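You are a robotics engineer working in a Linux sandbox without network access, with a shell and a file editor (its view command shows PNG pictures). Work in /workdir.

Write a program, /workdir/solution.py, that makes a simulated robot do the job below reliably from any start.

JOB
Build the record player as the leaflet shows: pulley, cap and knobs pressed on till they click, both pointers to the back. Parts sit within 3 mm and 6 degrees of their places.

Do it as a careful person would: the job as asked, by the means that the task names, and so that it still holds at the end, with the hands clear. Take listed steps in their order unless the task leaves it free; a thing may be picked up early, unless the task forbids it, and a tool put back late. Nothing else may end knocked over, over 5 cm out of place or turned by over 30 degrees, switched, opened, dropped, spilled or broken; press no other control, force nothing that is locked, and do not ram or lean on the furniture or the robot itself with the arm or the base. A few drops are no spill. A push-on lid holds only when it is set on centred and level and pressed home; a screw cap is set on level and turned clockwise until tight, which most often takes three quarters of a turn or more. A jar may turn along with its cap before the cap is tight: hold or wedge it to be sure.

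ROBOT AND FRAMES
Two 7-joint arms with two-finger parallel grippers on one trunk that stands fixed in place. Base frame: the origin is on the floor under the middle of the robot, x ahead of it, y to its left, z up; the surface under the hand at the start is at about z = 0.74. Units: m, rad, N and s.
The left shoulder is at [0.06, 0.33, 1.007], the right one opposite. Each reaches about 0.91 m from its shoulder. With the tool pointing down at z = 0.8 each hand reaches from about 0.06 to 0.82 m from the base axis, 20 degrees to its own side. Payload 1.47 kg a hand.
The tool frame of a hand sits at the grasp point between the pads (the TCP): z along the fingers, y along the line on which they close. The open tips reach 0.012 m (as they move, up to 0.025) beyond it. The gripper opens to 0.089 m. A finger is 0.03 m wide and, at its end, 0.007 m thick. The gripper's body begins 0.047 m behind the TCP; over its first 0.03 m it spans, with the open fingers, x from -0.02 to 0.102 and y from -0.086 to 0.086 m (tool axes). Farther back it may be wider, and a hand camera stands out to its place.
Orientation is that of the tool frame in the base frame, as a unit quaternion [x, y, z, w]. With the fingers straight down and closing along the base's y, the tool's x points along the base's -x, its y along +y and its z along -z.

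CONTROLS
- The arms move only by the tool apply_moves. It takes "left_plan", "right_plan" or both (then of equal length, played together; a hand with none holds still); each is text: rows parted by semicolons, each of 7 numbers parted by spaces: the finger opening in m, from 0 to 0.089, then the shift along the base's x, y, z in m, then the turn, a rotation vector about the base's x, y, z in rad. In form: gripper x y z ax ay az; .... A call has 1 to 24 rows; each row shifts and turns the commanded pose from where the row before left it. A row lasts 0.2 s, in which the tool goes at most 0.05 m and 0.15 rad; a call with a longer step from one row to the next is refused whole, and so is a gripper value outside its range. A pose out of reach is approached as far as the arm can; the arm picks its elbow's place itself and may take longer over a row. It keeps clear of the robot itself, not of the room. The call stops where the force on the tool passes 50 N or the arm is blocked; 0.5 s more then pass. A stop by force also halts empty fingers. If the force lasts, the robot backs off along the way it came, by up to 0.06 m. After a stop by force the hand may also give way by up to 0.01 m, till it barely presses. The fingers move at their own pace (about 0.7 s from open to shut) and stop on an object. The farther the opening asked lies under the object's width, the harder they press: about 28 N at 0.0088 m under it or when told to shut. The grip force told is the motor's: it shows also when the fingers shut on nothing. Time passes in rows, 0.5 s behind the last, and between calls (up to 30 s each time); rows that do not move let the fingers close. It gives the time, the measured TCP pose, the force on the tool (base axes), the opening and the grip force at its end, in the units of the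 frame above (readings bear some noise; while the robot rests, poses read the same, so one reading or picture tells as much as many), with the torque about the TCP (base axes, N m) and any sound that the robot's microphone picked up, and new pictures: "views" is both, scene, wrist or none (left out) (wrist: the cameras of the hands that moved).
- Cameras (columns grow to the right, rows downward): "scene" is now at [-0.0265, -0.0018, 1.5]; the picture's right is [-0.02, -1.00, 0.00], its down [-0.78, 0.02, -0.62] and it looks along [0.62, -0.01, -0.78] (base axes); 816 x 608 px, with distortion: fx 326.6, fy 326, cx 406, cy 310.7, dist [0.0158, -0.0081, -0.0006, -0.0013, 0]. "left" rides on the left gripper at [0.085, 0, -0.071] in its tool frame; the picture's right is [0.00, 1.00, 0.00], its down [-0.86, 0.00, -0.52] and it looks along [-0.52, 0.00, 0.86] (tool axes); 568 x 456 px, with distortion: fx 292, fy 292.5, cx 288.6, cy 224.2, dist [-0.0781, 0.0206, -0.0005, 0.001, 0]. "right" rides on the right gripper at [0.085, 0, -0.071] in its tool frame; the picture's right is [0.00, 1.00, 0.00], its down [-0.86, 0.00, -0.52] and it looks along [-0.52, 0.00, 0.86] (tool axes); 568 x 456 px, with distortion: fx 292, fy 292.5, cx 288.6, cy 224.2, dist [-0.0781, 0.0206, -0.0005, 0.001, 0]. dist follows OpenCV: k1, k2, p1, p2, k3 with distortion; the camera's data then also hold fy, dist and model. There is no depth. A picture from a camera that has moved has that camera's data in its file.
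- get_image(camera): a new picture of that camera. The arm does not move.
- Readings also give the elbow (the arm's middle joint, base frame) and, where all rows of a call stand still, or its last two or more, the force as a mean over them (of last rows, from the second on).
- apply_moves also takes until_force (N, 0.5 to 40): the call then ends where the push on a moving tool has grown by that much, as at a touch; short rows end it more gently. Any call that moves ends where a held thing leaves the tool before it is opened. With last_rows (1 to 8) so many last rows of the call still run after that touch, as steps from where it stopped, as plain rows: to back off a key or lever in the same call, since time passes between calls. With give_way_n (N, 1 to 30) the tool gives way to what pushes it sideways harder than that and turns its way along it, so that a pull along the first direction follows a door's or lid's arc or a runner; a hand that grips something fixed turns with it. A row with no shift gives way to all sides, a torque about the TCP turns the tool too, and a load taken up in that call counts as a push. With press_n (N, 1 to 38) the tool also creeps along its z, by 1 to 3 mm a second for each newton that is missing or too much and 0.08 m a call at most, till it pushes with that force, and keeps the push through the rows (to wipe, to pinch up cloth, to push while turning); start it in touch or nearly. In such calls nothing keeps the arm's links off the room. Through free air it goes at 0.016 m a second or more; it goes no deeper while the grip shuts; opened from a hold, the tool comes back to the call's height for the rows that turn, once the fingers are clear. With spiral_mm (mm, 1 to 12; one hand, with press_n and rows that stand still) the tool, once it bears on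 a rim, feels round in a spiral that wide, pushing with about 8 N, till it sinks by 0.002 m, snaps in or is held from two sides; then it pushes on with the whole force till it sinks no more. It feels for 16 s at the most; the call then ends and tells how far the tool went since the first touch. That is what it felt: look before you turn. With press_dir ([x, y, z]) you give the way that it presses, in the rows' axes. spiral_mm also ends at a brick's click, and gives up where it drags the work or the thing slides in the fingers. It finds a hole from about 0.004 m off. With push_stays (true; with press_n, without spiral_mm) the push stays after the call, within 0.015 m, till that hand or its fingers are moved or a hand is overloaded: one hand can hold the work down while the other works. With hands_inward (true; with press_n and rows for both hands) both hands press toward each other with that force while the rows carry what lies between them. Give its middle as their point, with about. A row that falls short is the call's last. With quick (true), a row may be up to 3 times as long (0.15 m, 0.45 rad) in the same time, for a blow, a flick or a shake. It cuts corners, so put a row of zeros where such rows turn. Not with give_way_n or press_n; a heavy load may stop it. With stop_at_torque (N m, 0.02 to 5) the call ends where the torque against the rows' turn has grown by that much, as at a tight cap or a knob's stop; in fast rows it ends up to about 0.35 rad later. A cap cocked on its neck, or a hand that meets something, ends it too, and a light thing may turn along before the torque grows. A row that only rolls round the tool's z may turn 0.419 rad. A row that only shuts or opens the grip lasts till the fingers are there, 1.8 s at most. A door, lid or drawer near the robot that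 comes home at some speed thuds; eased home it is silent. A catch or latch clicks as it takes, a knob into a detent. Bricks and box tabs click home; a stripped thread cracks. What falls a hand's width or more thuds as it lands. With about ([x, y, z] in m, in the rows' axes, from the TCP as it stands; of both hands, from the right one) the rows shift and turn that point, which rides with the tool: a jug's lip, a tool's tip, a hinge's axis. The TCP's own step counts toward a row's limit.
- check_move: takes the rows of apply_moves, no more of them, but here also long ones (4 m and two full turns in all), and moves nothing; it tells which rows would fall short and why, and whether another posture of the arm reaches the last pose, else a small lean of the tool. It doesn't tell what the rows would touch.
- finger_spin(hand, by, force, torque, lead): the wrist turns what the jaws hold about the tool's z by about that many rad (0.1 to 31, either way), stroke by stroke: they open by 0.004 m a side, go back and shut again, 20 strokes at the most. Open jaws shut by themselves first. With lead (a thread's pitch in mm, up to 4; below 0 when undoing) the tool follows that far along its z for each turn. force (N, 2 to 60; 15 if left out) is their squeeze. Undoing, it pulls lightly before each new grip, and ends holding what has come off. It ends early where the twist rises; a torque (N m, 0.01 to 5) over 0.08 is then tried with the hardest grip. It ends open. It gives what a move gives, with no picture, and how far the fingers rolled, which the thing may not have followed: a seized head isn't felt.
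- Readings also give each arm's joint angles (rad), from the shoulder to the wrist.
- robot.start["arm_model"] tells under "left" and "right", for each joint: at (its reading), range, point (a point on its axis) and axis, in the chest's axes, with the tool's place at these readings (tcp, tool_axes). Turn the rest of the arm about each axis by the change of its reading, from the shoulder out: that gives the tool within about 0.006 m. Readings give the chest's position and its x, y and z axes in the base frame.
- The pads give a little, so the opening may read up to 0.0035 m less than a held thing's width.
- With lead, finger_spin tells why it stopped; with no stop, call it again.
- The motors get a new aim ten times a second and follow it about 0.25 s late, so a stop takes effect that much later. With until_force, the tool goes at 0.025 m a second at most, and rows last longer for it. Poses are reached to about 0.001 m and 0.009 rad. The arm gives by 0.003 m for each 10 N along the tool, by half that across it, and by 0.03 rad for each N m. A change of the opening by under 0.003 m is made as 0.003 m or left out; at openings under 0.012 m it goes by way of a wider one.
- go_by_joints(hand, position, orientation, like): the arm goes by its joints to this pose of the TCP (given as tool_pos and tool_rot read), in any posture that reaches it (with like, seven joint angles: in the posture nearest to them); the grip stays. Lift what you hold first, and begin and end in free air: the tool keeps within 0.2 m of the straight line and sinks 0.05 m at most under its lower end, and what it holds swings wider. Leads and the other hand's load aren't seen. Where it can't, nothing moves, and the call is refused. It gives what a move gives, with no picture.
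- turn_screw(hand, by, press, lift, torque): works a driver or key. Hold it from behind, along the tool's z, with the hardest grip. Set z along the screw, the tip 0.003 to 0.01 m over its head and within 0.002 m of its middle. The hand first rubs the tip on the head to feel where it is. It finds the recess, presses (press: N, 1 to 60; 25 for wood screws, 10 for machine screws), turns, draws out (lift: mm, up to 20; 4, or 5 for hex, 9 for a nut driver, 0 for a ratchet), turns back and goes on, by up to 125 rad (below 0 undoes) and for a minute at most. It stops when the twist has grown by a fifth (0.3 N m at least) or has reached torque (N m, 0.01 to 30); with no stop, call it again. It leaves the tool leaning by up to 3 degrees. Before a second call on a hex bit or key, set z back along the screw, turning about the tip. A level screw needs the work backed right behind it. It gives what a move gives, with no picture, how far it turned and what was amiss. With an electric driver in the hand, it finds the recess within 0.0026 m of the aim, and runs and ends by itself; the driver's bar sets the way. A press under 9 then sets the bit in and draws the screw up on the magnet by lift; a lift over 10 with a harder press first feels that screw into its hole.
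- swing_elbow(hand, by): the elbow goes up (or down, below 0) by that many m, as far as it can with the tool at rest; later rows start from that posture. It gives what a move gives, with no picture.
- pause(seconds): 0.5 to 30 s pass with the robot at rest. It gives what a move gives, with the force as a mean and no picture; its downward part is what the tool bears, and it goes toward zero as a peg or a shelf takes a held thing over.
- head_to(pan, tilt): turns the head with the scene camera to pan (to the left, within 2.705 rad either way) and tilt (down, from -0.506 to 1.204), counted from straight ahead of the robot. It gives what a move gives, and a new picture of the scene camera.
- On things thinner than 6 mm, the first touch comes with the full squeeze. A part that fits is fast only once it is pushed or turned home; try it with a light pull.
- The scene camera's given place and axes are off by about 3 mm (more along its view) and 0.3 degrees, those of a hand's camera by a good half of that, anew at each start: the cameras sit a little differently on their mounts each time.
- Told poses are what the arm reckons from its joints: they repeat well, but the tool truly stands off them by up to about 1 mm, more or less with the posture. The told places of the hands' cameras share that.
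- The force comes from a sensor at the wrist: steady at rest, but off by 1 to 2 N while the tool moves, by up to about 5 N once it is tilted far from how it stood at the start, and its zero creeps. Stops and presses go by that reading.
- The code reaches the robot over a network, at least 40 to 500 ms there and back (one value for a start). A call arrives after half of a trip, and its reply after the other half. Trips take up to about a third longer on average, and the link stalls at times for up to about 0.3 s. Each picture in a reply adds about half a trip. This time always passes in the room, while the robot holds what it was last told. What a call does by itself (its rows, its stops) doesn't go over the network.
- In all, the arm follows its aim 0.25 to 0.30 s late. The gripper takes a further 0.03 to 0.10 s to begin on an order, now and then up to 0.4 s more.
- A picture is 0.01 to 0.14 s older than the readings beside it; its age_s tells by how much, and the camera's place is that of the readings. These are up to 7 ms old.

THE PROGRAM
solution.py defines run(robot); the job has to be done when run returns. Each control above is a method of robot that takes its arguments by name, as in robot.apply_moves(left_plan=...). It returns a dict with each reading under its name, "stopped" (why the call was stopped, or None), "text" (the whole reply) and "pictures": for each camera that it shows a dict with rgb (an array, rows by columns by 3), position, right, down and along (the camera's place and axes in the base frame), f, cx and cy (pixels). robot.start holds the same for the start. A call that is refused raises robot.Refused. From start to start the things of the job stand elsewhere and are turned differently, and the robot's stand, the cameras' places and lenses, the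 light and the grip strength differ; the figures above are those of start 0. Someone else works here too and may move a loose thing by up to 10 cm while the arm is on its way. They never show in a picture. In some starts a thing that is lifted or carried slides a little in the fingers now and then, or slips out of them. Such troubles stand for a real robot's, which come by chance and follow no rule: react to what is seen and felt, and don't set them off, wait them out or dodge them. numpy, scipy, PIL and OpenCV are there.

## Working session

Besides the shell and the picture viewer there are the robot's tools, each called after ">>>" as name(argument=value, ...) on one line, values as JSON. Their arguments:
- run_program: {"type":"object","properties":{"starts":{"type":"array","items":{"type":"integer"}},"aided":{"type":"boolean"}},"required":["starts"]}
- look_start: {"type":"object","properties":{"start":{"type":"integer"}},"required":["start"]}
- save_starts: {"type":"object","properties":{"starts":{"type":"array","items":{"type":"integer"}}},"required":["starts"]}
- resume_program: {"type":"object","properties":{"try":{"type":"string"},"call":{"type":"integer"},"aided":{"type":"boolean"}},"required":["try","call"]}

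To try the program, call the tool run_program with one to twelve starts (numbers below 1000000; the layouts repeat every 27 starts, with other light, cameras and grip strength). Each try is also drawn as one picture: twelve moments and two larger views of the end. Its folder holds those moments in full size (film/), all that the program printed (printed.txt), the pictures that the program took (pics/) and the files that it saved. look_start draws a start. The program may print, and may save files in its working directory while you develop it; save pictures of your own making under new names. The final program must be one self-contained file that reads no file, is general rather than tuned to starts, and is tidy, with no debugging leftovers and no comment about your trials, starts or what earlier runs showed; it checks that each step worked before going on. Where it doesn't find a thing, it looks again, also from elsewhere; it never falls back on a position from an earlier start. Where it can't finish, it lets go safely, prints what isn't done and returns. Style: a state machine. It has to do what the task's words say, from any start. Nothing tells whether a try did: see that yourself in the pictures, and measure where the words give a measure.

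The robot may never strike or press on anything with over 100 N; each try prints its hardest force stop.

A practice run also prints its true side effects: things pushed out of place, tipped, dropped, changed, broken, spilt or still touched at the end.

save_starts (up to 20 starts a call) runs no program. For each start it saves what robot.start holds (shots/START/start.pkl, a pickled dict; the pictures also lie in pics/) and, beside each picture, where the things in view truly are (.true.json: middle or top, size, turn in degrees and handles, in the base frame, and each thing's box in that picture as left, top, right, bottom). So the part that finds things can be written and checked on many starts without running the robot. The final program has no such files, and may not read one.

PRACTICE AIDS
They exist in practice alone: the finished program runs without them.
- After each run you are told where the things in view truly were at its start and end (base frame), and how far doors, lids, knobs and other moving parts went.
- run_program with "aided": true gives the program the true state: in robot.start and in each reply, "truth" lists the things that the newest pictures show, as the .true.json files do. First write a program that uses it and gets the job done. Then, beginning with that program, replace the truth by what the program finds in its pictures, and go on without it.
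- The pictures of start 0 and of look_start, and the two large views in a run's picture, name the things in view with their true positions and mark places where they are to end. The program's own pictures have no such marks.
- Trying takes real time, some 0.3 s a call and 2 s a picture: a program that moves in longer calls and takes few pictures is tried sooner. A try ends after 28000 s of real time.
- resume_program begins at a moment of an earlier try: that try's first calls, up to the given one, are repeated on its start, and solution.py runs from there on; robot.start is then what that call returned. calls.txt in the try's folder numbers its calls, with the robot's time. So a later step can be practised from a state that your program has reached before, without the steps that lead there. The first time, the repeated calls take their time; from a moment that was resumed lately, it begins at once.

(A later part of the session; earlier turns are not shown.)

>>> run_program(starts=[140,147,148,149,150,151,152,153,154,155,156,157], aided=true)

```text
start 140: the program ran to its end; ended at 677 s after 476 calls; force stops 0; side effects: none; picture: runs/023_start140/film.png
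truly, at the start (base frame, m): idler wheel middle [0.689, -0.288, 0.755], turned -63.0 degrees; platter middle [0.66, 0.313, 0.77], turned -152.0 degrees; pickup arm middle [0.76, -0.285, 0.764], turned -86.0 degrees; counterweight middle [0.766, -0.192, 0.758], turned -123.0 degrees; motor pulley middle [0.522, 0.092, 0.757], turned -21.0 degrees; idler cap middle [0.499, -0.246, 0.756], turned -66.0 degrees; pointer knob middle [0.482, 0.241, 0.76], turned 137.0 degrees; pointer knob middle [0.455, 0.006, 0.749], turned -107.0 degrees; record player plinth middle [0.677, -0.025, 0.804], turned -90.0 degrees; grey job board middle [0.647, -0.025, 0.759], turned -90.0 degrees
truly, at the end (base frame, m): platter middle [0.683, 0.01, 0.838], turned -152.0 degrees; pickup arm middle [0.683, -0.129, 0.847], turned -90.0 degrees; counterweight middle [0.772, -0.125, 0.852], turned 167.0 degrees; pointer knob middle [0.591, 0.091, 0.823], turned -90.0 degrees; pointer knob middle [0.591, -0.077, 0.823], turned -91.0 degrees
pulley: carrying failed: stopped in row 5 (left hand): the held thing left the tool; the commanded pose is now the measured one
cap: carrying failed: stopped in row 15 (left hand): the held thing left the tool; the commanded pose is now the measured one
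cap: no click was heard, but it goes no further
The record player is built.

start 147: the program ran to its end; ended at 903 s after 622 calls; force stops 0; side effects: none; picture: runs/023_start147/film.png
truly, at the start (base frame, m): idler wheel middle [0.514, -0.081, 0.755], turned -96.0 degrees; platter middle [0.555, 0.491, 0.77], turned -149.0 degrees; pickup arm middle [0.412, -0.199, 0.761], turned -178.0 degrees; counterweight middle [0.368, -0.14, 0.758], turned 3.0 degrees; motor pulley middle [0.392, -0.013, 0.757], turned -118.0 degrees; idler cap middle [0.322, 0.118, 0.747], turned -94.0 degrees; pointer knob middle [0.549, 0.303, 0.76], turned -40.0 degrees; pointer knob middle [0.485, 0.333, 0.76], turned -27.0 degrees; record player plinth middle [0.527, 0.125, 0.804], turned -90.0 degrees; grey job board middle [0.497, 0.125, 0.759], turned -90.0 degrees
truly, at the end (base frame, m): platter middle [0.532, 0.16, 0.838], turned -179.0 degrees; pickup arm middle [0.533, 0.021, 0.847], turned -91.0 degrees; counterweight middle [0.622, 0.025, 0.852], turned 23.0 degrees; pointer knob middle [0.441, 0.073, 0.823], turned -91.0 degrees; pointer knob middle [0.441, 0.241, 0.823], turned -91.0 degrees; valve carton middle [0.562, -0.808, 0.752], turned -10.0 degrees; brown mailer left inner wall middle [0.447, -0.906, 0.741], turned to -0.0 degrees (shut 90.0, open 0.0)
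truly, parts that move: brown mailer left inner wall turns from 90 (shut) to 0 (open) degrees: -0 at the start, -0 to -0 on the way, -0 at the end
pulley: carrying failed: stopped in row 4 (left hand): the held thing left the tool; the commanded pose is now the measured one
pulley: the pulley is no longer where it was
pulley: the pulley is no longer where it was
pulley: the pulley is no longer where it was
pulley: the pulley is no longer where it was
pulley: the pulley is no longer where it was
pulley: the pulley is no longer where it was
pulley: the pulley is no longer where it was
cap: something is in the way where the part was to stand
speed knob: carrying failed: stopped in row 6 (left hand): the held thing left the tool; the commanded pose is now the measured one
The record player is built.

start 148: the program ran to its end; ended at 668 s after 422 calls; force stops 0; side effects: none; picture: runs/023_start148/film.png
truly, at the start (base frame, m): idler wheel middle [0.768, -0.016, 0.755], turned -68.0 degrees; platter middle [0.684, 0.521, 0.77], turned -89.0 degrees; pickup arm middle [0.619, -0.156, 0.761], turned 100.0 degrees; counterweight middle [0.542, -0.017, 0.758], turned -102.0 degrees; motor pulley middle [0.658, -0.034, 0.757], turned -102.0 degrees; idler cap middle [0.622, -0.075, 0.756], turned 149.0 degrees; pointer knob middle [0.496, 0.34, 0.76], turned 93.0 degrees; pointer knob middle [0.499, 0.231, 0.76], turned -110.0 degrees
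truly, at the end (base frame, m): platter middle [0.682, 0.21, 0.838], turned -109.0 degrees; pickup arm middle [0.683, 0.07, 0.847], turned -90.0 degrees; counterweight middle [0.772, 0.075, 0.852], turned -142.0 degrees; pointer knob middle [0.591, 0.291, 0.823], turned -89.0 degrees; pointer knob middle [0.591, 0.123, 0.823], turned -89.0 degrees; brown mailer left inner wall middle [0.597, -0.857, 0.741], turned to -0.0 degrees (shut 90.0, open 0.0)
truly, parts that move: brown mailer left inner wall turns from 90 (shut) to 0 (open) degrees: -0 at the start, -0 to -0 on the way, -0 at the end
The record player is built.

start 149: the program ran to its end; ended at 1041 s after 636 calls; force stops 0; side effects: none; picture: runs/023_start149/film.png
truly, at the start (base frame, m): idler wheel middle [0.427, 0.004, 0.755], turned -167.0 degrees; platter middle [0.478, 0.52, 0.77], turned 51.0 degrees; pickup arm middle [0.468, -0.166, 0.757], turned -70.0 degrees; counterweight middle [0.216, 0.146, 0.753], turned -36.0 degrees; motor pulley middle [0.488, 0.057, 0.757], turned 70.0 degrees; idler cap middle [0.231, 0.256, 0.756], turned -47.0 degrees; pointer knob middle [0.267, 0.207, 0.76], turned -19.0 degrees; pointer knob middle [0.269, 0.31, 0.76], turned -161.0 degrees; record player plinth middle [0.427, 0.225, 0.804], turned -90.0 degrees; grey job board middle [0.397, 0.225, 0.759], turned -90.0 degrees; record player leaflet middle [0.795, 0.19, 0.873], turned -106.0 degrees
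truly, at the end (base frame, m): platter middle [0.432, 0.26, 0.838], turned 22.0 degrees; pickup arm middle [0.432, 0.12, 0.853], turned -89.0 degrees; counterweight middle [0.216, 0.146, 0.753], turned -35.0 degrees; pointer knob middle [0.267, 0.207, 0.76], turned -19.0 degrees; pointer knob middle [0.269, 0.31, 0.76], turned -161.0 degrees; valve carton middle [0.462, -0.708, 0.752], turned -10.0 degrees; brown mailer left inner wall middle [0.347, -0.807, 0.741], turned to -0.0 degrees (shut 90.0, open 0.0); brown mailer left wall top middle [0.347, -0.838, 0.741], turned to -0.0 degrees (shut 90.0, open 0.0); brown mailer left back ear middle [0.426, -0.88, 0.741], turned to 0.0 degrees (shut 90.0, open 0.0); brown mailer left outer wall middle [0.347, -0.87, 0.741], turned to -0.0 degrees (shut 90.0, open 0.0); brown mailer left lid wing middle [0.507, -0.89, 0.741], turned to 0.0 degrees (shut 90.0, open 0.0); brown mailer left front ear middle [0.268, -0.88, 0.741], turned to -0.0 degrees (shut 90.0, open 0.0)
truly, parts that move: brown mailer left back ear turns from 90 (shut) to 0 (open) degrees: 0 at the start, 0 to 0 on the way, 0 at the end; brown mailer left lid wing turns from 90 (shut) to 0 (open) degrees: 0 at the start, 0 to 0 on the way, 0 at the end; brown mailer left inner wall turns from 90 (shut) to 0 (open) degrees: -0 at the start, -0 to -0 on the way, -0 at the end; brown mailer left outer wall turns from 90 (shut) to 0 (open) degrees: -0 at the start, -0 to -0 on the way, -0 at the end; brown mailer left front ear turns from 90 (shut) to 0 (open) degrees: -0 at the start, -0 to -0 on the way, -0 at the end; brown mailer left wall top turns from 90 (shut) to 0 (open) degrees: -0 at the start, -0 to -0 on the way, -0 at the end
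pulley: something is in the way where the part was to stand
pulley: it does not go onto its pin
pickup arm: it does not sit as it should
Not done: pickup arm, counterweight, speed knob, volume knob

start 150: the program ran to its end; ended at 1419 s after 861 calls; force stops 0; side effects: none; picture: runs/023_start150/film.png
truly, at the start (base frame, m): idler wheel middle [0.499, -0.355, 0.744], turned 150.0 degrees; platter middle [0.629, 0.448, 0.77], turned -78.0 degrees; pickup arm middle [0.628, -0.332, 0.757], turned 36.0 degrees; counterweight middle [0.382, -0.072, 0.758], turned 74.0 degrees; motor pulley middle [0.428, -0.216, 0.757], turned 149.0 degrees; idler cap middle [0.614, -0.214, 0.756], turned 110.0 degrees; pointer knob middle [0.394, 0.114, 0.76], turned 179.0 degrees; pointer knob middle [0.403, 0.373, 0.76], turned 19.0 degrees; record player plinth middle [0.577, 0.075, 0.804], turned -90.0 degrees; grey job board middle [0.547, 0.075, 0.759], turned -90.0 degrees
truly, at the end (base frame, m): platter middle [0.582, 0.11, 0.838], turned -118.0 degrees; pickup arm middle [0.583, -0.029, 0.847], turned -90.0 degrees; counterweight middle [0.672, -0.025, 0.852], turned 154.0 degrees; pointer knob middle [0.491, 0.023, 0.823], turned -89.0 degrees; pointer knob middle [0.491, 0.191, 0.823], turned -88.0 degrees; valve carton middle [0.612, -0.858, 0.752], turned -10.0 degrees
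idler wheel: the idler wheel is no longer where it was
idler wheel: the idler wheel is no longer where it was
idler wheel: the idler wheel is no longer where it was
idler wheel: the idler wheel is no longer where it was
idler wheel: the idler wheel is no longer where it was
idler wheel: the idler wheel is no longer where it was
idler wheel: the idler wheel is no longer where it was
idler wheel: the idler wheel is no longer where it was
idler wheel: the idler wheel is no longer where it was
idler wheel: the idler wheel is no longer where it was
idler wheel: the idler wheel is no longer where it was
idler wheel: the idler wheel is no longer where it was
idler wheel: the idler wheel is no longer where it was
idler wheel: the idler wheel is no longer where it was
idler wheel: the idler wheel is no longer where it was
idler wheel: the idler wheel is no longer where it was
idler wheel: the idler wheel is no longer where it was
idler wheel: the idler wheel is no longer where it was
idler wheel: the idler wheel is no longer where it was
idler wheel: the idler wheel is no longer where it was
idler wheel: the idler wheel is no longer where it was
idler wheel: the idler wheel is no longer where it was
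idler wheel: the idler wheel is no longer where it was
The record player is built.

start 151: the program ran to its end; ended at 744 s after 525 calls; force stops 0; side effects: none; picture: runs/023_start151/film.png
truly, at the start (base frame, m): idler wheel middle [0.723, -0.367, 0.744], turned -40.0 degrees; platter middle [0.612, 0.35, 0.77], turned -90.0 degrees; pickup arm middle [0.447, -0.257, 0.761], turned -126.0 degrees; counterweight middle [0.556, -0.145, 0.758], turned -35.0 degrees; motor pulley middle [0.402, 0.006, 0.757], turned -62.0 degrees; idler cap middle [0.428, -0.061, 0.756], turned -100.0 degrees; pointer knob middle [0.393, 0.302, 0.76], turned -116.0 degrees; pointer knob middle [0.457, 0.463, 0.76], turned -168.0 degrees; record player plinth middle [0.577, 0.075, 0.804], turned -90.0 degrees; grey job board middle [0.547, 0.075, 0.759], turned -90.0 degrees
truly, at the end (base frame, m): platter middle [0.582, 0.11, 0.838], turned -120.0 degrees; pickup arm middle [0.583, -0.03, 0.847], turned -90.0 degrees; counterweight middle [0.672, -0.025, 0.852], turned -56.0 degrees; pointer knob middle [0.491, 0.191, 0.823], turned -90.0 degrees; pointer knob middle [0.491, 0.023, 0.823], turned -90.0 degrees; valve carton middle [0.612, -0.858, 0.752], turned -10.0 degrees
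The record player is built.

start 152: the program ran to its end; ended at 739 s after 514 calls; force stops 0; side effects: none; picture: runs/023_start152/film.png
truly, at the start (base frame, m): idler wheel middle [0.385, 0.078, 0.755], turned 70.0 degrees; platter middle [0.67, 0.493, 0.77], turned 177.0 degrees; pickup arm middle [0.605, -0.212, 0.754], turned 134.0 degrees; counterweight middle [0.403, -0.068, 0.758], turned -171.0 degrees; motor pulley middle [0.383, 0.182, 0.757], turned 118.0 degrees; idler cap middle [0.423, 0.184, 0.756], turned 129.0 degrees; pointer knob middle [0.435, 0.537, 0.76], turned -144.0 degrees; pointer knob middle [0.383, 0.388, 0.76], turned 110.0 degrees; record player plinth middle [0.577, 0.175, 0.804], turned -90.0 degrees; grey job board middle [0.547, 0.175, 0.759], turned -90.0 degrees
truly, at the end (base frame, m): platter middle [0.582, 0.21, 0.838], turned 157.0 degrees; pickup arm middle [0.583, 0.071, 0.847], turned -90.0 degrees; counterweight middle [0.672, 0.075, 0.852], turned -135.0 degrees; pointer knob middle [0.491, 0.123, 0.823], turned -90.0 degrees; pointer knob middle [0.491, 0.291, 0.823], turned -89.0 degrees; valve carton middle [0.612, -0.758, 0.752], turned -10.0 degrees; brown mailer left inner wall middle [0.497, -0.856, 0.741], turned to -0.0 degrees (shut 90.0, open 0.0); brown mailer left wall top middle [0.497, -0.888, 0.741], turned to -0.0 degrees (shut 90.0, open 0.0); brown mailer left front ear middle [0.418, -0.93, 0.741], turned to -0.0 degrees (shut 90.0, open 0.0); brown mailer left outer wall middle [0.497, -0.92, 0.741], turned to -0.0 degrees (shut 90.0, open 0.0)
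truly, parts that move: brown mailer left inner wall turns from 90 (shut) to 0 (open) degrees: -0 at the start, -0 to -0 on the way, -0 at the end; brown mailer left wall top turns from 90 (shut) to 0 (open) degrees: -0 at the start, -0 to -0 on the way, -0 at the end; brown mailer left outer wall turns from 90 (shut) to 0 (open) degrees: -0 at the start, -0 to -0 on the way, -0 at the end; brown mailer left front ear turns from 90 (shut) to 0 (open) degrees: -0 at the start, -0 to -0 on the way, -0 at the end
pulley: carrying failed: the arm fell short
pulley: carrying failed: the arm fell short
counterweight: the counterweight is no longer where it was
The record player is built.

start 153: the program ran to its end; ended at 668 s after 398 calls; force stops 0; side effects: none; picture: runs/023_start153/film.png
truly, at the start (base frame, m): idler wheel middle [0.539, -0.152, 0.755], turned 5.0 degrees; platter middle [0.571, 0.398, 0.77], turned -158.0 degrees; pickup arm middle [0.453, -0.234, 0.761], turned 174.0 degrees; counterweight middle [0.559, -0.268, 0.758], turned 165.0 degrees; motor pulley middle [0.397, -0.227, 0.757], turned 165.0 degrees; idler cap middle [0.354, 0.125, 0.756], turned -9.0 degrees; pointer knob middle [0.449, 0.211, 0.76], turned -176.0 degrees; pointer knob middle [0.333, 0.085, 0.76], turned -80.0 degrees; record player plinth middle [0.527, 0.025, 0.804], turned -90.0 degrees; grey job board middle [0.497, 0.025, 0.759], turned -90.0 degrees
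truly, at the end (base frame, m): platter middle [0.532, 0.06, 0.838], turned 162.0 degrees; pickup arm middle [0.533, -0.079, 0.847], turned -90.0 degrees; counterweight middle [0.623, -0.075, 0.852], turned 165.0 degrees; pointer knob middle [0.441, 0.141, 0.823], turned -91.0 degrees; pointer knob middle [0.441, -0.027, 0.823], turned -92.0 degrees; valve carton middle [0.562, -0.908, 0.752], turned -10.0 degrees
idler wheel: the fingers did not close on the idler wheel
The record player is built.

start 154: the program ran to its end; ended at 750 s after 469 calls; force stops 0; side effects: none; picture: runs/023_start154/film.png
truly, at the start (base frame, m): idler wheel middle [0.657, -0.128, 0.755], turned -58.0 degrees; platter middle [0.693, 0.371, 0.77], turned 6.0 degrees; pickup arm middle [0.507, -0.17, 0.761], turned 8.0 degrees; counterweight middle [0.461, 0.024, 0.747], turned -149.0 degrees; motor pulley middle [0.771, -0.345, 0.746], turned -24.0 degrees; idler cap middle [0.734, -0.137, 0.756], turned 80.0 degrees; pointer knob middle [0.502, 0.128, 0.76], turned -138.0 degrees; pointer knob middle [0.462, 0.409, 0.749], turned -128.0 degrees; record player plinth middle [0.677, 0.125, 0.804], turned -90.0 degrees; grey job board middle [0.647, 0.125, 0.759], turned -90.0 degrees
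truly, at the end (base frame, m): platter middle [0.682, 0.16, 0.838], turned -13.0 degrees; pickup arm middle [0.683, 0.021, 0.847], turned -90.0 degrees; counterweight middle [0.772, 0.025, 0.852], turned -155.0 degrees; pointer knob middle [0.591, 0.073, 0.823], turned -89.0 degrees; pointer knob middle [0.591, 0.241, 0.823], turned -87.0 degrees
counterweight: carrying failed: stopped in row 1 (left hand): the held thing left the tool; the commanded pose is now the measured one
The record player is built.

start 155: the program ran to its end; ended at 558 s after 378 calls; force stops 0; side effects: none; picture: runs/023_start155/film.png
truly, at the start (base frame, m): idler wheel middle [0.372, -0.249, 0.753], turned -90.0 degrees; platter middle [0.62, 0.346, 0.77], turned 104.0 degrees; pickup arm middle [0.627, -0.427, 0.754], turned -116.0 degrees; counterweight middle [0.674, -0.222, 0.758], turned 81.0 degrees; motor pulley middle [0.428, -0.285, 0.757], turned -71.0 degrees; idler cap middle [0.42, 0.056, 0.756], turned 10.0 degrees; pointer knob middle [0.527, 0.215, 0.76], turned -149.0 degrees; pointer knob middle [0.575, 0.205, 0.76], turned 57.0 degrees; record player plinth middle [0.577, -0.025, 0.804], turned -90.0 degrees; grey job board middle [0.547, -0.025, 0.759], turned -90.0 degrees
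truly, at the end (base frame, m): platter middle [0.582, 0.011, 0.838], turned 74.0 degrees; pickup arm middle [0.583, -0.129, 0.847], turned -90.0 degrees; counterweight middle [0.672, -0.125, 0.852], turned 130.0 degrees; pointer knob middle [0.491, 0.091, 0.823], turned -90.0 degrees; pointer knob middle [0.491, -0.077, 0.823], turned -90.0 degrees
The record player is built.

start 156: the program ran to its end; ended at 1009 s after 705 calls; force stops 0; side effects: none; picture: runs/023_start156/film.png
truly, at the start (base frame, m): idler wheel middle [0.475, -0.036, 0.755], turned -23.0 degrees; platter middle [0.716, 0.363, 0.77], turned 26.0 degrees; pickup arm middle [0.747, -0.337, 0.76], turned 173.0 degrees; counterweight middle [0.617, -0.145, 0.758], turned -31.0 degrees; motor pulley middle [0.461, 0.058, 0.746], turned 11.0 degrees; idler cap middle [0.502, -0.265, 0.756], turned 176.0 degrees; pointer knob middle [0.458, 0.253, 0.749], turned 165.0 degrees; pointer knob middle [0.603, 0.201, 0.76], turned -13.0 degrees; record player plinth middle [0.677, 0.025, 0.804], turned -90.0 degrees; grey job board middle [0.647, 0.025, 0.759], turned -90.0 degrees
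truly, at the end (base frame, m): platter middle [0.682, 0.06, 0.838], turned 10.0 degrees; pickup arm middle [0.683, -0.079, 0.847], turned -90.0 degrees; counterweight middle [0.773, -0.074, 0.852], turned -101.0 degrees; pointer knob middle [0.591, -0.027, 0.823], turned -91.0 degrees; pointer knob middle [0.591, 0.141, 0.823], turned -89.0 degrees
pulley: carrying failed: stopped in row 13 (left hand): the held thing left the tool; the commanded pose is now the measured one
pulley: the fingers met something on the way down
pulley: the fingers met something on the way down
pulley: the fingers met something on the way down
pulley: the fingers met something on the way down
pulley: the fingers met something on the way down
pulley: the fingers met something on the way down
pulley: the fingers met something on the way down
pulley: the fingers met something on the way down
pulley: the fingers met something on the way down
pulley: the fingers met something on the way down
pulley: the fingers met something on the way down
pulley: the fingers met something on the way down
pulley: the fingers met something on the way down
pulley: the fingers met something on the way down
pulley: the fingers met something on the way down
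The record player is built.

start 157: the program ran to its end; ended at 794 s after 539 calls; force stops 0; side effects: none; picture: runs/023_start157/film.png
truly, at the start (base frame, m): idler wheel middle [0.486, -0.035, 0.755], turned 135.0 degrees; platter middle [0.765, 0.399, 0.77], turned 139.0 degrees; pickup arm middle [0.581, -0.269, 0.754], turned -106.0 degrees; counterweight middle [0.72, -0.286, 0.75], turned -175.0 degrees; motor pulley middle [0.726, -0.051, 0.757], turned -72.0 degrees; idler cap middle [0.5, -0.108, 0.756], turned -15.0 degrees; pointer knob middle [0.503, 0.493, 0.76], turned -14.0 degrees; pointer knob middle [0.462, 0.445, 0.749], turned 48.0 degrees; record player plinth middle [0.677, 0.125, 0.804], turned -90.0 degrees; grey job board middle [0.647, 0.125, 0.759], turned -90.0 degrees
truly, at the end (base frame, m): platter middle [0.682, 0.16, 0.838], turned 119.0 degrees; pickup arm middle [0.683, 0.02, 0.847], turned -90.0 degrees; counterweight middle [0.772, 0.025, 0.852], turned 159.0 degrees; pointer knob middle [0.591, 0.241, 0.823], turned -92.0 degrees; pointer knob middle [0.591, 0.073, 0.823], turned -92.0 degrees
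The record player is built.
```

```bash
cd /workdir; wc -l src/*.py dev_log.py; cat src/z_main.py
```

```text
  125 src/a_geom.py
  139 src/b_shape.py
  140 src/c_models.py
  270 src/d_view.py
   52 src/e_relief.py
  186 src/f_hand.py
  213 src/g_find.py
  226 src/h_plan.py
   99 src/k_cell.py
   84 src/m_bench.py
  326 src/z_main.py
   64 dev_log.py
 1924 total


# ------------------------------------------------------- the state machine

State = Enum("State", "CALIBRATE SURVEY LOCATE PLAN CLEAR DRAG PICK CARRY SEAT STAGE CHECK PRESS TURN RECOVER END")


class Assembly:
    """Each state is a method that does its work, checks it and gives the next state.

    A step goes LOCATE, PLAN, PICK, CARRY, SEAT, CHECK, and PRESS if the part is to click. A part
    that cannot go straight onto its pin is first stood up (STAGE), freed of another (CLEAR) or
    pulled into the open (DRAG). At the end what does not click, and the first knob, is checked again.
    """

    # How much of its patience with a step it spends on each visit to a state.
    PATIENCE = 120
    EFFORT = {State.CALIBRATE: 20, State.SURVEY: 20, State.LOCATE: 1, State.CLEAR: 3, State.DRAG: 4,
              State.CHECK: 3, State.PRESS: 5, State.TURN: 10, State.RECOVER: 3}

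    def __init__(self, robot):
        self.bench = Bench(robot)
        self.link, self.hands = self.bench.link, self.bench.hands
        self.agenda = [(step, State.LOCATE) for step in STEPS] + [(step, State.CHECK) for step in STEPS[3:-1]]
        self.clicked, self.surveys = set(), 0
        self.part = self.move = self.holding = None
        self.begin((None, "deck", None), State.CALIBRATE)

    def run(self):
        state = State.CALIBRATE
        while state is not State.END and (self.holding or self.patient):
            self.visits[state] += 1
            try:
                state = getattr(self, state.name.lower())()
            except Trouble as trouble:
                print(f"{self.name}: {trouble}")
                state = State.RECOVER
        self.finish()

    def begin(self, step, state):
        self.kind, self.name, self.seat_pose = step
        self.fallback, self.top, self.misses, self.views = state, np.zeros(3), [], []
        self.visits = Counter()
        for hand in self.hands:
            hand.shunned = []
        self.bench.placed.pop(self.name, None)
        return state

    @property
    def patient(self):
        return sum(effort * self.visits[state] for state, effort in self.EFFORT.items()) < self.PATIENCE

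    def calibrate(self):
        """Find the deck with the scene camera, then let each hand measure it with its own."""
        bench, deck, attempt = self.bench, None, self.visits[State.CALIBRATE]
        for hand in self.hands:
            hand.deck = Pose(p=(2, 0, DECK_HEIGHT))
            bench.park(hand)
        for pan, tilt in ((0, 0.9), (0.35, 1.0), (-0.35, 1.0), (0, 0.7)):
            deck = deck or find_deck(View(self.link.call("head_to", pan=pan, tilt=tilt)["pictures"]["scene"]))
        if deck is None:
            raise Trouble("it is not in sight")
        for hand in self.hands:
            hand.deck, hand.mount = deck, np.zeros(6)
        for hand, spot in zip(self.hands, ((-0.025, 0.075, 0.01), (-0.02, -0.06, 0.01))):
            views = []
            for distance, pitch in ((0.22, 20), (0.15, -10), (0.15, 30), (0.15, -10)):
                view = bench.look_at(hand, spot, distance + 0.01 * attempt, pitch * DEG, views)
                views += [view] if view else []
                if view and len(views) == 1:
                    calibrate(hand, views)
            if len(views) < 3 or min(calibrate(hand, views)) < 0.43 - 0.02 * attempt:
                raise Trouble(f"the {hand.side} camera does not make out its fittings")
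            self.hands[1].deck = hand.deck
        self.begin(*self.agenda.pop(0))
        return State.SURVEY

    def survey(self):
        self.surveys += 1
        self.bench.survey(self.surveys - 1)
        return State.LOCATE

    def missed(self, part):
        return sum(length(part.middle - place) < 0.03 for place in self.misses)

    def locate(self):
        """Look closely at the likeliest place of the part until it is seen for sure."""
        def promise(part):
            return part.merit * 0.4 ** self.missed(part) * (1 if part in bench.loose else 0.5)

        bench, self.fallback = self.bench, State.LOCATE
        lead = max((part for part in bench.fits if part.kind is self.kind), key=promise, default=None)
        if lead is None or promise(lead) < 0.25 * self.kind.sure:
            self.misses = []
            return State.SURVEY
        self.views = bench.close_views(lead, -10 * DEG, self.views if self.missed(lead) else ())
        found = bench.search(self.views, bench.near(lead.middle, 0.05), 6)
        found = [part for part in found if part.kind is self.kind and part in bench.loose]
        bar = self.kind.sure * max(0.9 ** (self.missed(lead) + self.surveys - 1), 0.65)
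        self.part = max(found, key=promise, default=None)
        if self.part and self.part.merit > bar:
            self.part.aim(self.views)
            self.part.turn_up(3 * self.top + Z + off_board(self.part.middle))
            return State.PLAN
        self.misses.append(lead.middle)
        if not found and lead.merit > self.kind.sure:
            bench.look_round(lead.middle)
        return State.LOCATE

    def plan(self):
        """Choose hand, hold and goal, and ask the robot whether it reaches them."""
        bench, part = self.bench, self.part
        wanted, fast = part.kind is self.kind, self.name in self.clicked
        if not fast and any(other.covers(part) for other in bench.neighbours(part)):
            return State.CLEAR
        seat = self.seat_pose if wanted else next(seat for kind, _, seat in STEPS if kind is part.kind)
        planner = Planner(self.hands, part, seat, bench.ground, bench.around(part))
        for _ in range(12):
            self.move = planner.best(may_seat=wanted, may_stage=not fast)
            if self.move is None:
                break
            if bench.reaches(self.move):
                return State.PICK
        if fast:
            raise Trouble("no hold on it is in reach")
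        crowded = wanted and bench.neighbours(part) and self.visits[State.CLEAR] <= self.visits[State.DRAG]
        return State.CLEAR if crowded else State.DRAG

    def clear(self):
        """Turn to a part that is in the way, so as to put it aside first."""
        bench = self.bench
        other = max(bench.neighbours(self.part), key=lambda other: other.covers(self.part))
        self.views = bench.close_views(other, -10 * DEG)
        found = bench.search(self.views, bench.near(other.middle, 0.05), 6)
        found = [part for part in found if part.kind is other.kind and part in bench.loose]
        if not found:
            return State.LOCATE
        self.part = min(found, key=lambda part: length(part.middle - other.middle))
        self.part.aim(self.views)
        return State.PLAN

    def drag(self):
        """Lay the finger tips on a part that cannot be gripped where it lies, and pull it into the open."""
        bench, part = self.bench, self.part
        around = bench.around(part)
        for shift in ways_out(part, bench.ground, around)[:8]:
            touch = touching(self.hands, part.top, around, shift)
            if touch and bench.touch(*touch):
                hand = touch[0]
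                hand.slide(hand.aimed.moved(shift), 3 * MM, press_n=4, press_dir=[0, 0, -1])
                hand.rise(HOVER)
                bench.forget(part)
                self.expect(part.kind, part.pose.moved(0.75 * shift))
                return State.LOCATE
        self.misses.append(part.middle)
        raise Trouble(f"no hand gets at the {part.kind.name}")

    def pick(self):
        """Make sure that the part is still there, feel down round it and grip it."""
        bench, move, hand = self.bench, self.move, self.move.hand
        hand.grip(move.width + SPARE)
        bench.travel(hand, move.take.moved(HOVER * upward(move.take)))
        part = appraise(self.part.kind, self.part.pose, [hand.look()], (2, 1.5, 1),
                        (0.7 * MM, 0.7 * MM, 0.2 * MM, DEG, DEG, DEG))
        if part.share < 0.45 * self.part.share:
            raise Trouble(f"the {part.kind.name} is no longer where it was")
        move.correct(part)
        if not bench.reaches(move, from_here=True):
            raise Trouble("the arm's posture does not suit the move")
        hand.slide(move.take.moved(0.7 * HOVER * upward(move.take)))
        if hand.feel(move.take):
            if length(hand.pose.p - move.take.p) > 2.5 * MM:
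                hand.shunned.append(move.take)
                raise Trouble("the fingers met something on the way down")
            hand.rise(MM)
        hand.grip(move.width - 9 * MM)
        if not hand.holds(move.width):
            hand.shunned.append(move.take)
            self.misses.append(self.part.middle)
            self.let_go()
            raise Trouble(f"the fingers did not close on the {part.kind.name}")
        bench.forget(self.part)
        self.holding, move.take = move, hand.pose
        return State.TURN if self.name in self.clicked else State.CARRY

    def carry(self):
        bench, move, hand = self.bench, self.move, self.move.hand
        above = move.put.raised(self.kind.depth * move.seats + 8 * MM)
        stopped = hand.rise(HOVER, 0.012) or hand.follow(bench.route(hand, hand.pose, above, move.load))
        if stopped or not hand.holds(move.width):
            raise Trouble(f"carrying failed: {stopped or 'the part has left the fingers'}")
        return State.SEAT if move.seats else State.STAGE

    def seat(self):
        """Lower the part onto its pin, and feel for the pin if it does not go on at once."""
        move, hand, clicks = self.move, self.move.hand, self.link.clicks
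        hand.feel(move.put.raised(-4 * MM))
        if hand.holds(move.width) and hand.pose.p[2] - move.put.p[2] > 2.5 * MM:
            hand.press(10, spiral_mm=4)
            hand.rise(2 * MM)
        if self.link.clicks > clicks and self.kind.clicks:
            self.clicked.add(self.name)
        elif hand.pose.p[2] - move.put.p[2] > self.kind.depth - 2 * MM:
            hand.shunned.append(move.put)
            raise Trouble("it does not go onto its pin")
        self.let_go()
        return State.CHECK

    def stage(self):
        """Put the part down where it can be taken better."""
        move, hand = self.move, self.move.hand
        hand.feel(move.put.raised(-5 * MM), 2)
        if hand.pose.p[2] - move.put.p[2] > 8 * MM:
            hand.shunned.append(move.put)
            raise Trouble("something is in the way where the part was to stand")
        self.let_go()
        self.expect(move.part.kind, move.put @ move.grasp)
        return State.LOCATE

    def expect(self, kind, pose):
        """Take a part to be at a place until pictures tell otherwise."""
        self.bench.revise(found=[Part(kind, pose, 8 * kind.sure, 0.5)])
        self.misses, self.top = [], pose.axis * (kind is self.kind)

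    def let_go(self):
        move, hand = self.move, self.move.hand
        hand.grip(move.width + SPARE)
        self.holding = None
        hand.slide(hand.pose.moved(HOVER * upward(hand.pose)), 0.012)

    def inspect(self, fast):
        """Whether the part is seen on its pin, at a first look or at a second one from other sides."""
        kind, seat, self.views = self.kind, self.seat_pose, []
        for pitch in (0, 20):
            self.views += self.bench.close_views(Part(kind, seat), pitch * DEG, self.views)
            lifts = [0] if fast else np.arange(0, kind.depth + 3 * MM, 3 * MM)
            fits = [refine(kind, seat.raised(lift), self.views) for lift in lifts]
            self.part = max(fits, key=lambda part: part.merit)
            self.part.aim(self.views)
            if self.part.merit > 0.7 * kind.sure and self.part.on_pin(seat, (5.5 if kind.clicks else 2.7) * MM):
                return True
        return False

    def check(self):
        """See whether the part sits as it should, and what is left to do to it."""
        bench, kind, seat = self.bench, self.kind, self.seat_pose
        self.fallback, fast = State.CHECK, self.name in self.clicked
        self.part = Part(kind, seat, kind.sure)
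        bench.revise(found=[self.part])
        sits = (fast and not kind.aimed) or self.inspect(fast) or fast
        bench.forget(Part(kind, seat))
        straight = not kind.aimed or abs(self.part.pose.yaw) < (2.5 + 0.7 * self.visits[State.TURN]) * DEG
        if not sits or not (straight or kind.clicks):
            print(f"{self.name}: it does not sit as it should")
            self.expect(kind, self.part.pose)
            return State.LOCATE
        if kind.clicks and not fast:
            return State.PRESS
        if not straight:
            return State.PLAN
        bench.placed[self.name] = Part(kind, seat)
        bench.revise()
        return self.begin(*self.agenda.pop(0)) if self.agenda else State.END

    def press(self):
        """Press the part home with the tips of the shut fingers."""
        bench, clicks = self.bench, self.link.clicks
        touch = touching(self.hands, self.seat_pose(self.kind.height * Z), bench.relief)
        if not touch or not bench.touch(*touch):
            raise Trouble("no hand gets to press on it")
        hand = touch[0]
        hand.press(min(20 + 6 * self.visits[State.PRESS], 38))
        hand.rise(HOVER)
        if self.link.clicks > clicks:
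            self.clicked.add(self.name)
        elif self.visits[State.PRESS] > 3:
            print(f"{self.name}: no click was heard, but it goes no further")
            self.clicked.add(self.name)
        return State.CHECK

    def turn(self):
        """Turn a knob that is fast on its shaft until it points to the back."""
        hand = self.move.hand
        angles = np.linspace(0, -self.part.pose.yaw, int(abs(self.part.pose.yaw) / 0.1) + 2)[1:]
        hand.follow(self.seat_pose @ Pose(yawed(angles)) @ self.seat_pose.inv @ hand.aimed)
        self.let_go()
        return State.CHECK

    def recover(self):
        """Get the working hand empty and into free air."""
        hand, move = self.bench.working, self.holding
        try:
            if move:
                self.put_back(move)
            elif hand:
                hand.rise(HOVER)
        except Trouble as trouble:
            print(f"the hand is not clear: {trouble}")
            self.holding = None
        return self.fallback

    def put_back(self, move):
        """Set down what the hand still holds where it came from, or note where it has fallen."""
        hand, kind = move.hand, move.part.kind
        hand.hold_still()
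        if hand.holds(move.width) and length(hand.pose.p - move.take.p) > 3 * MM:
            hand.rise(HOVER)
            if not hand.follow(self.bench.route(hand, hand.pose, move.take.raised(HOVER), move.load)):
                hand.feel(move.take.raised(-2 * MM), 2)
        pose = hand.pose @ move.grasp
        self.let_go()
        if self.name not in self.clicked:
            self.expect(kind, pose.raised(-self.bench.ground.gap(pose(kind.skin))))

    def finish(self):
        try:
            if self.bench.working:
                self.bench.park(self.bench.working)
        except Trouble as trouble:
            print(f"the hand is not clear: {trouble}")
        undone = [name for _, name, _ in STEPS if name not in self.bench.placed]
        print("Not done: " + ", ".join(undone) if undone else "The record player is built.")


def run(robot):
    Assembly(robot).run()
```

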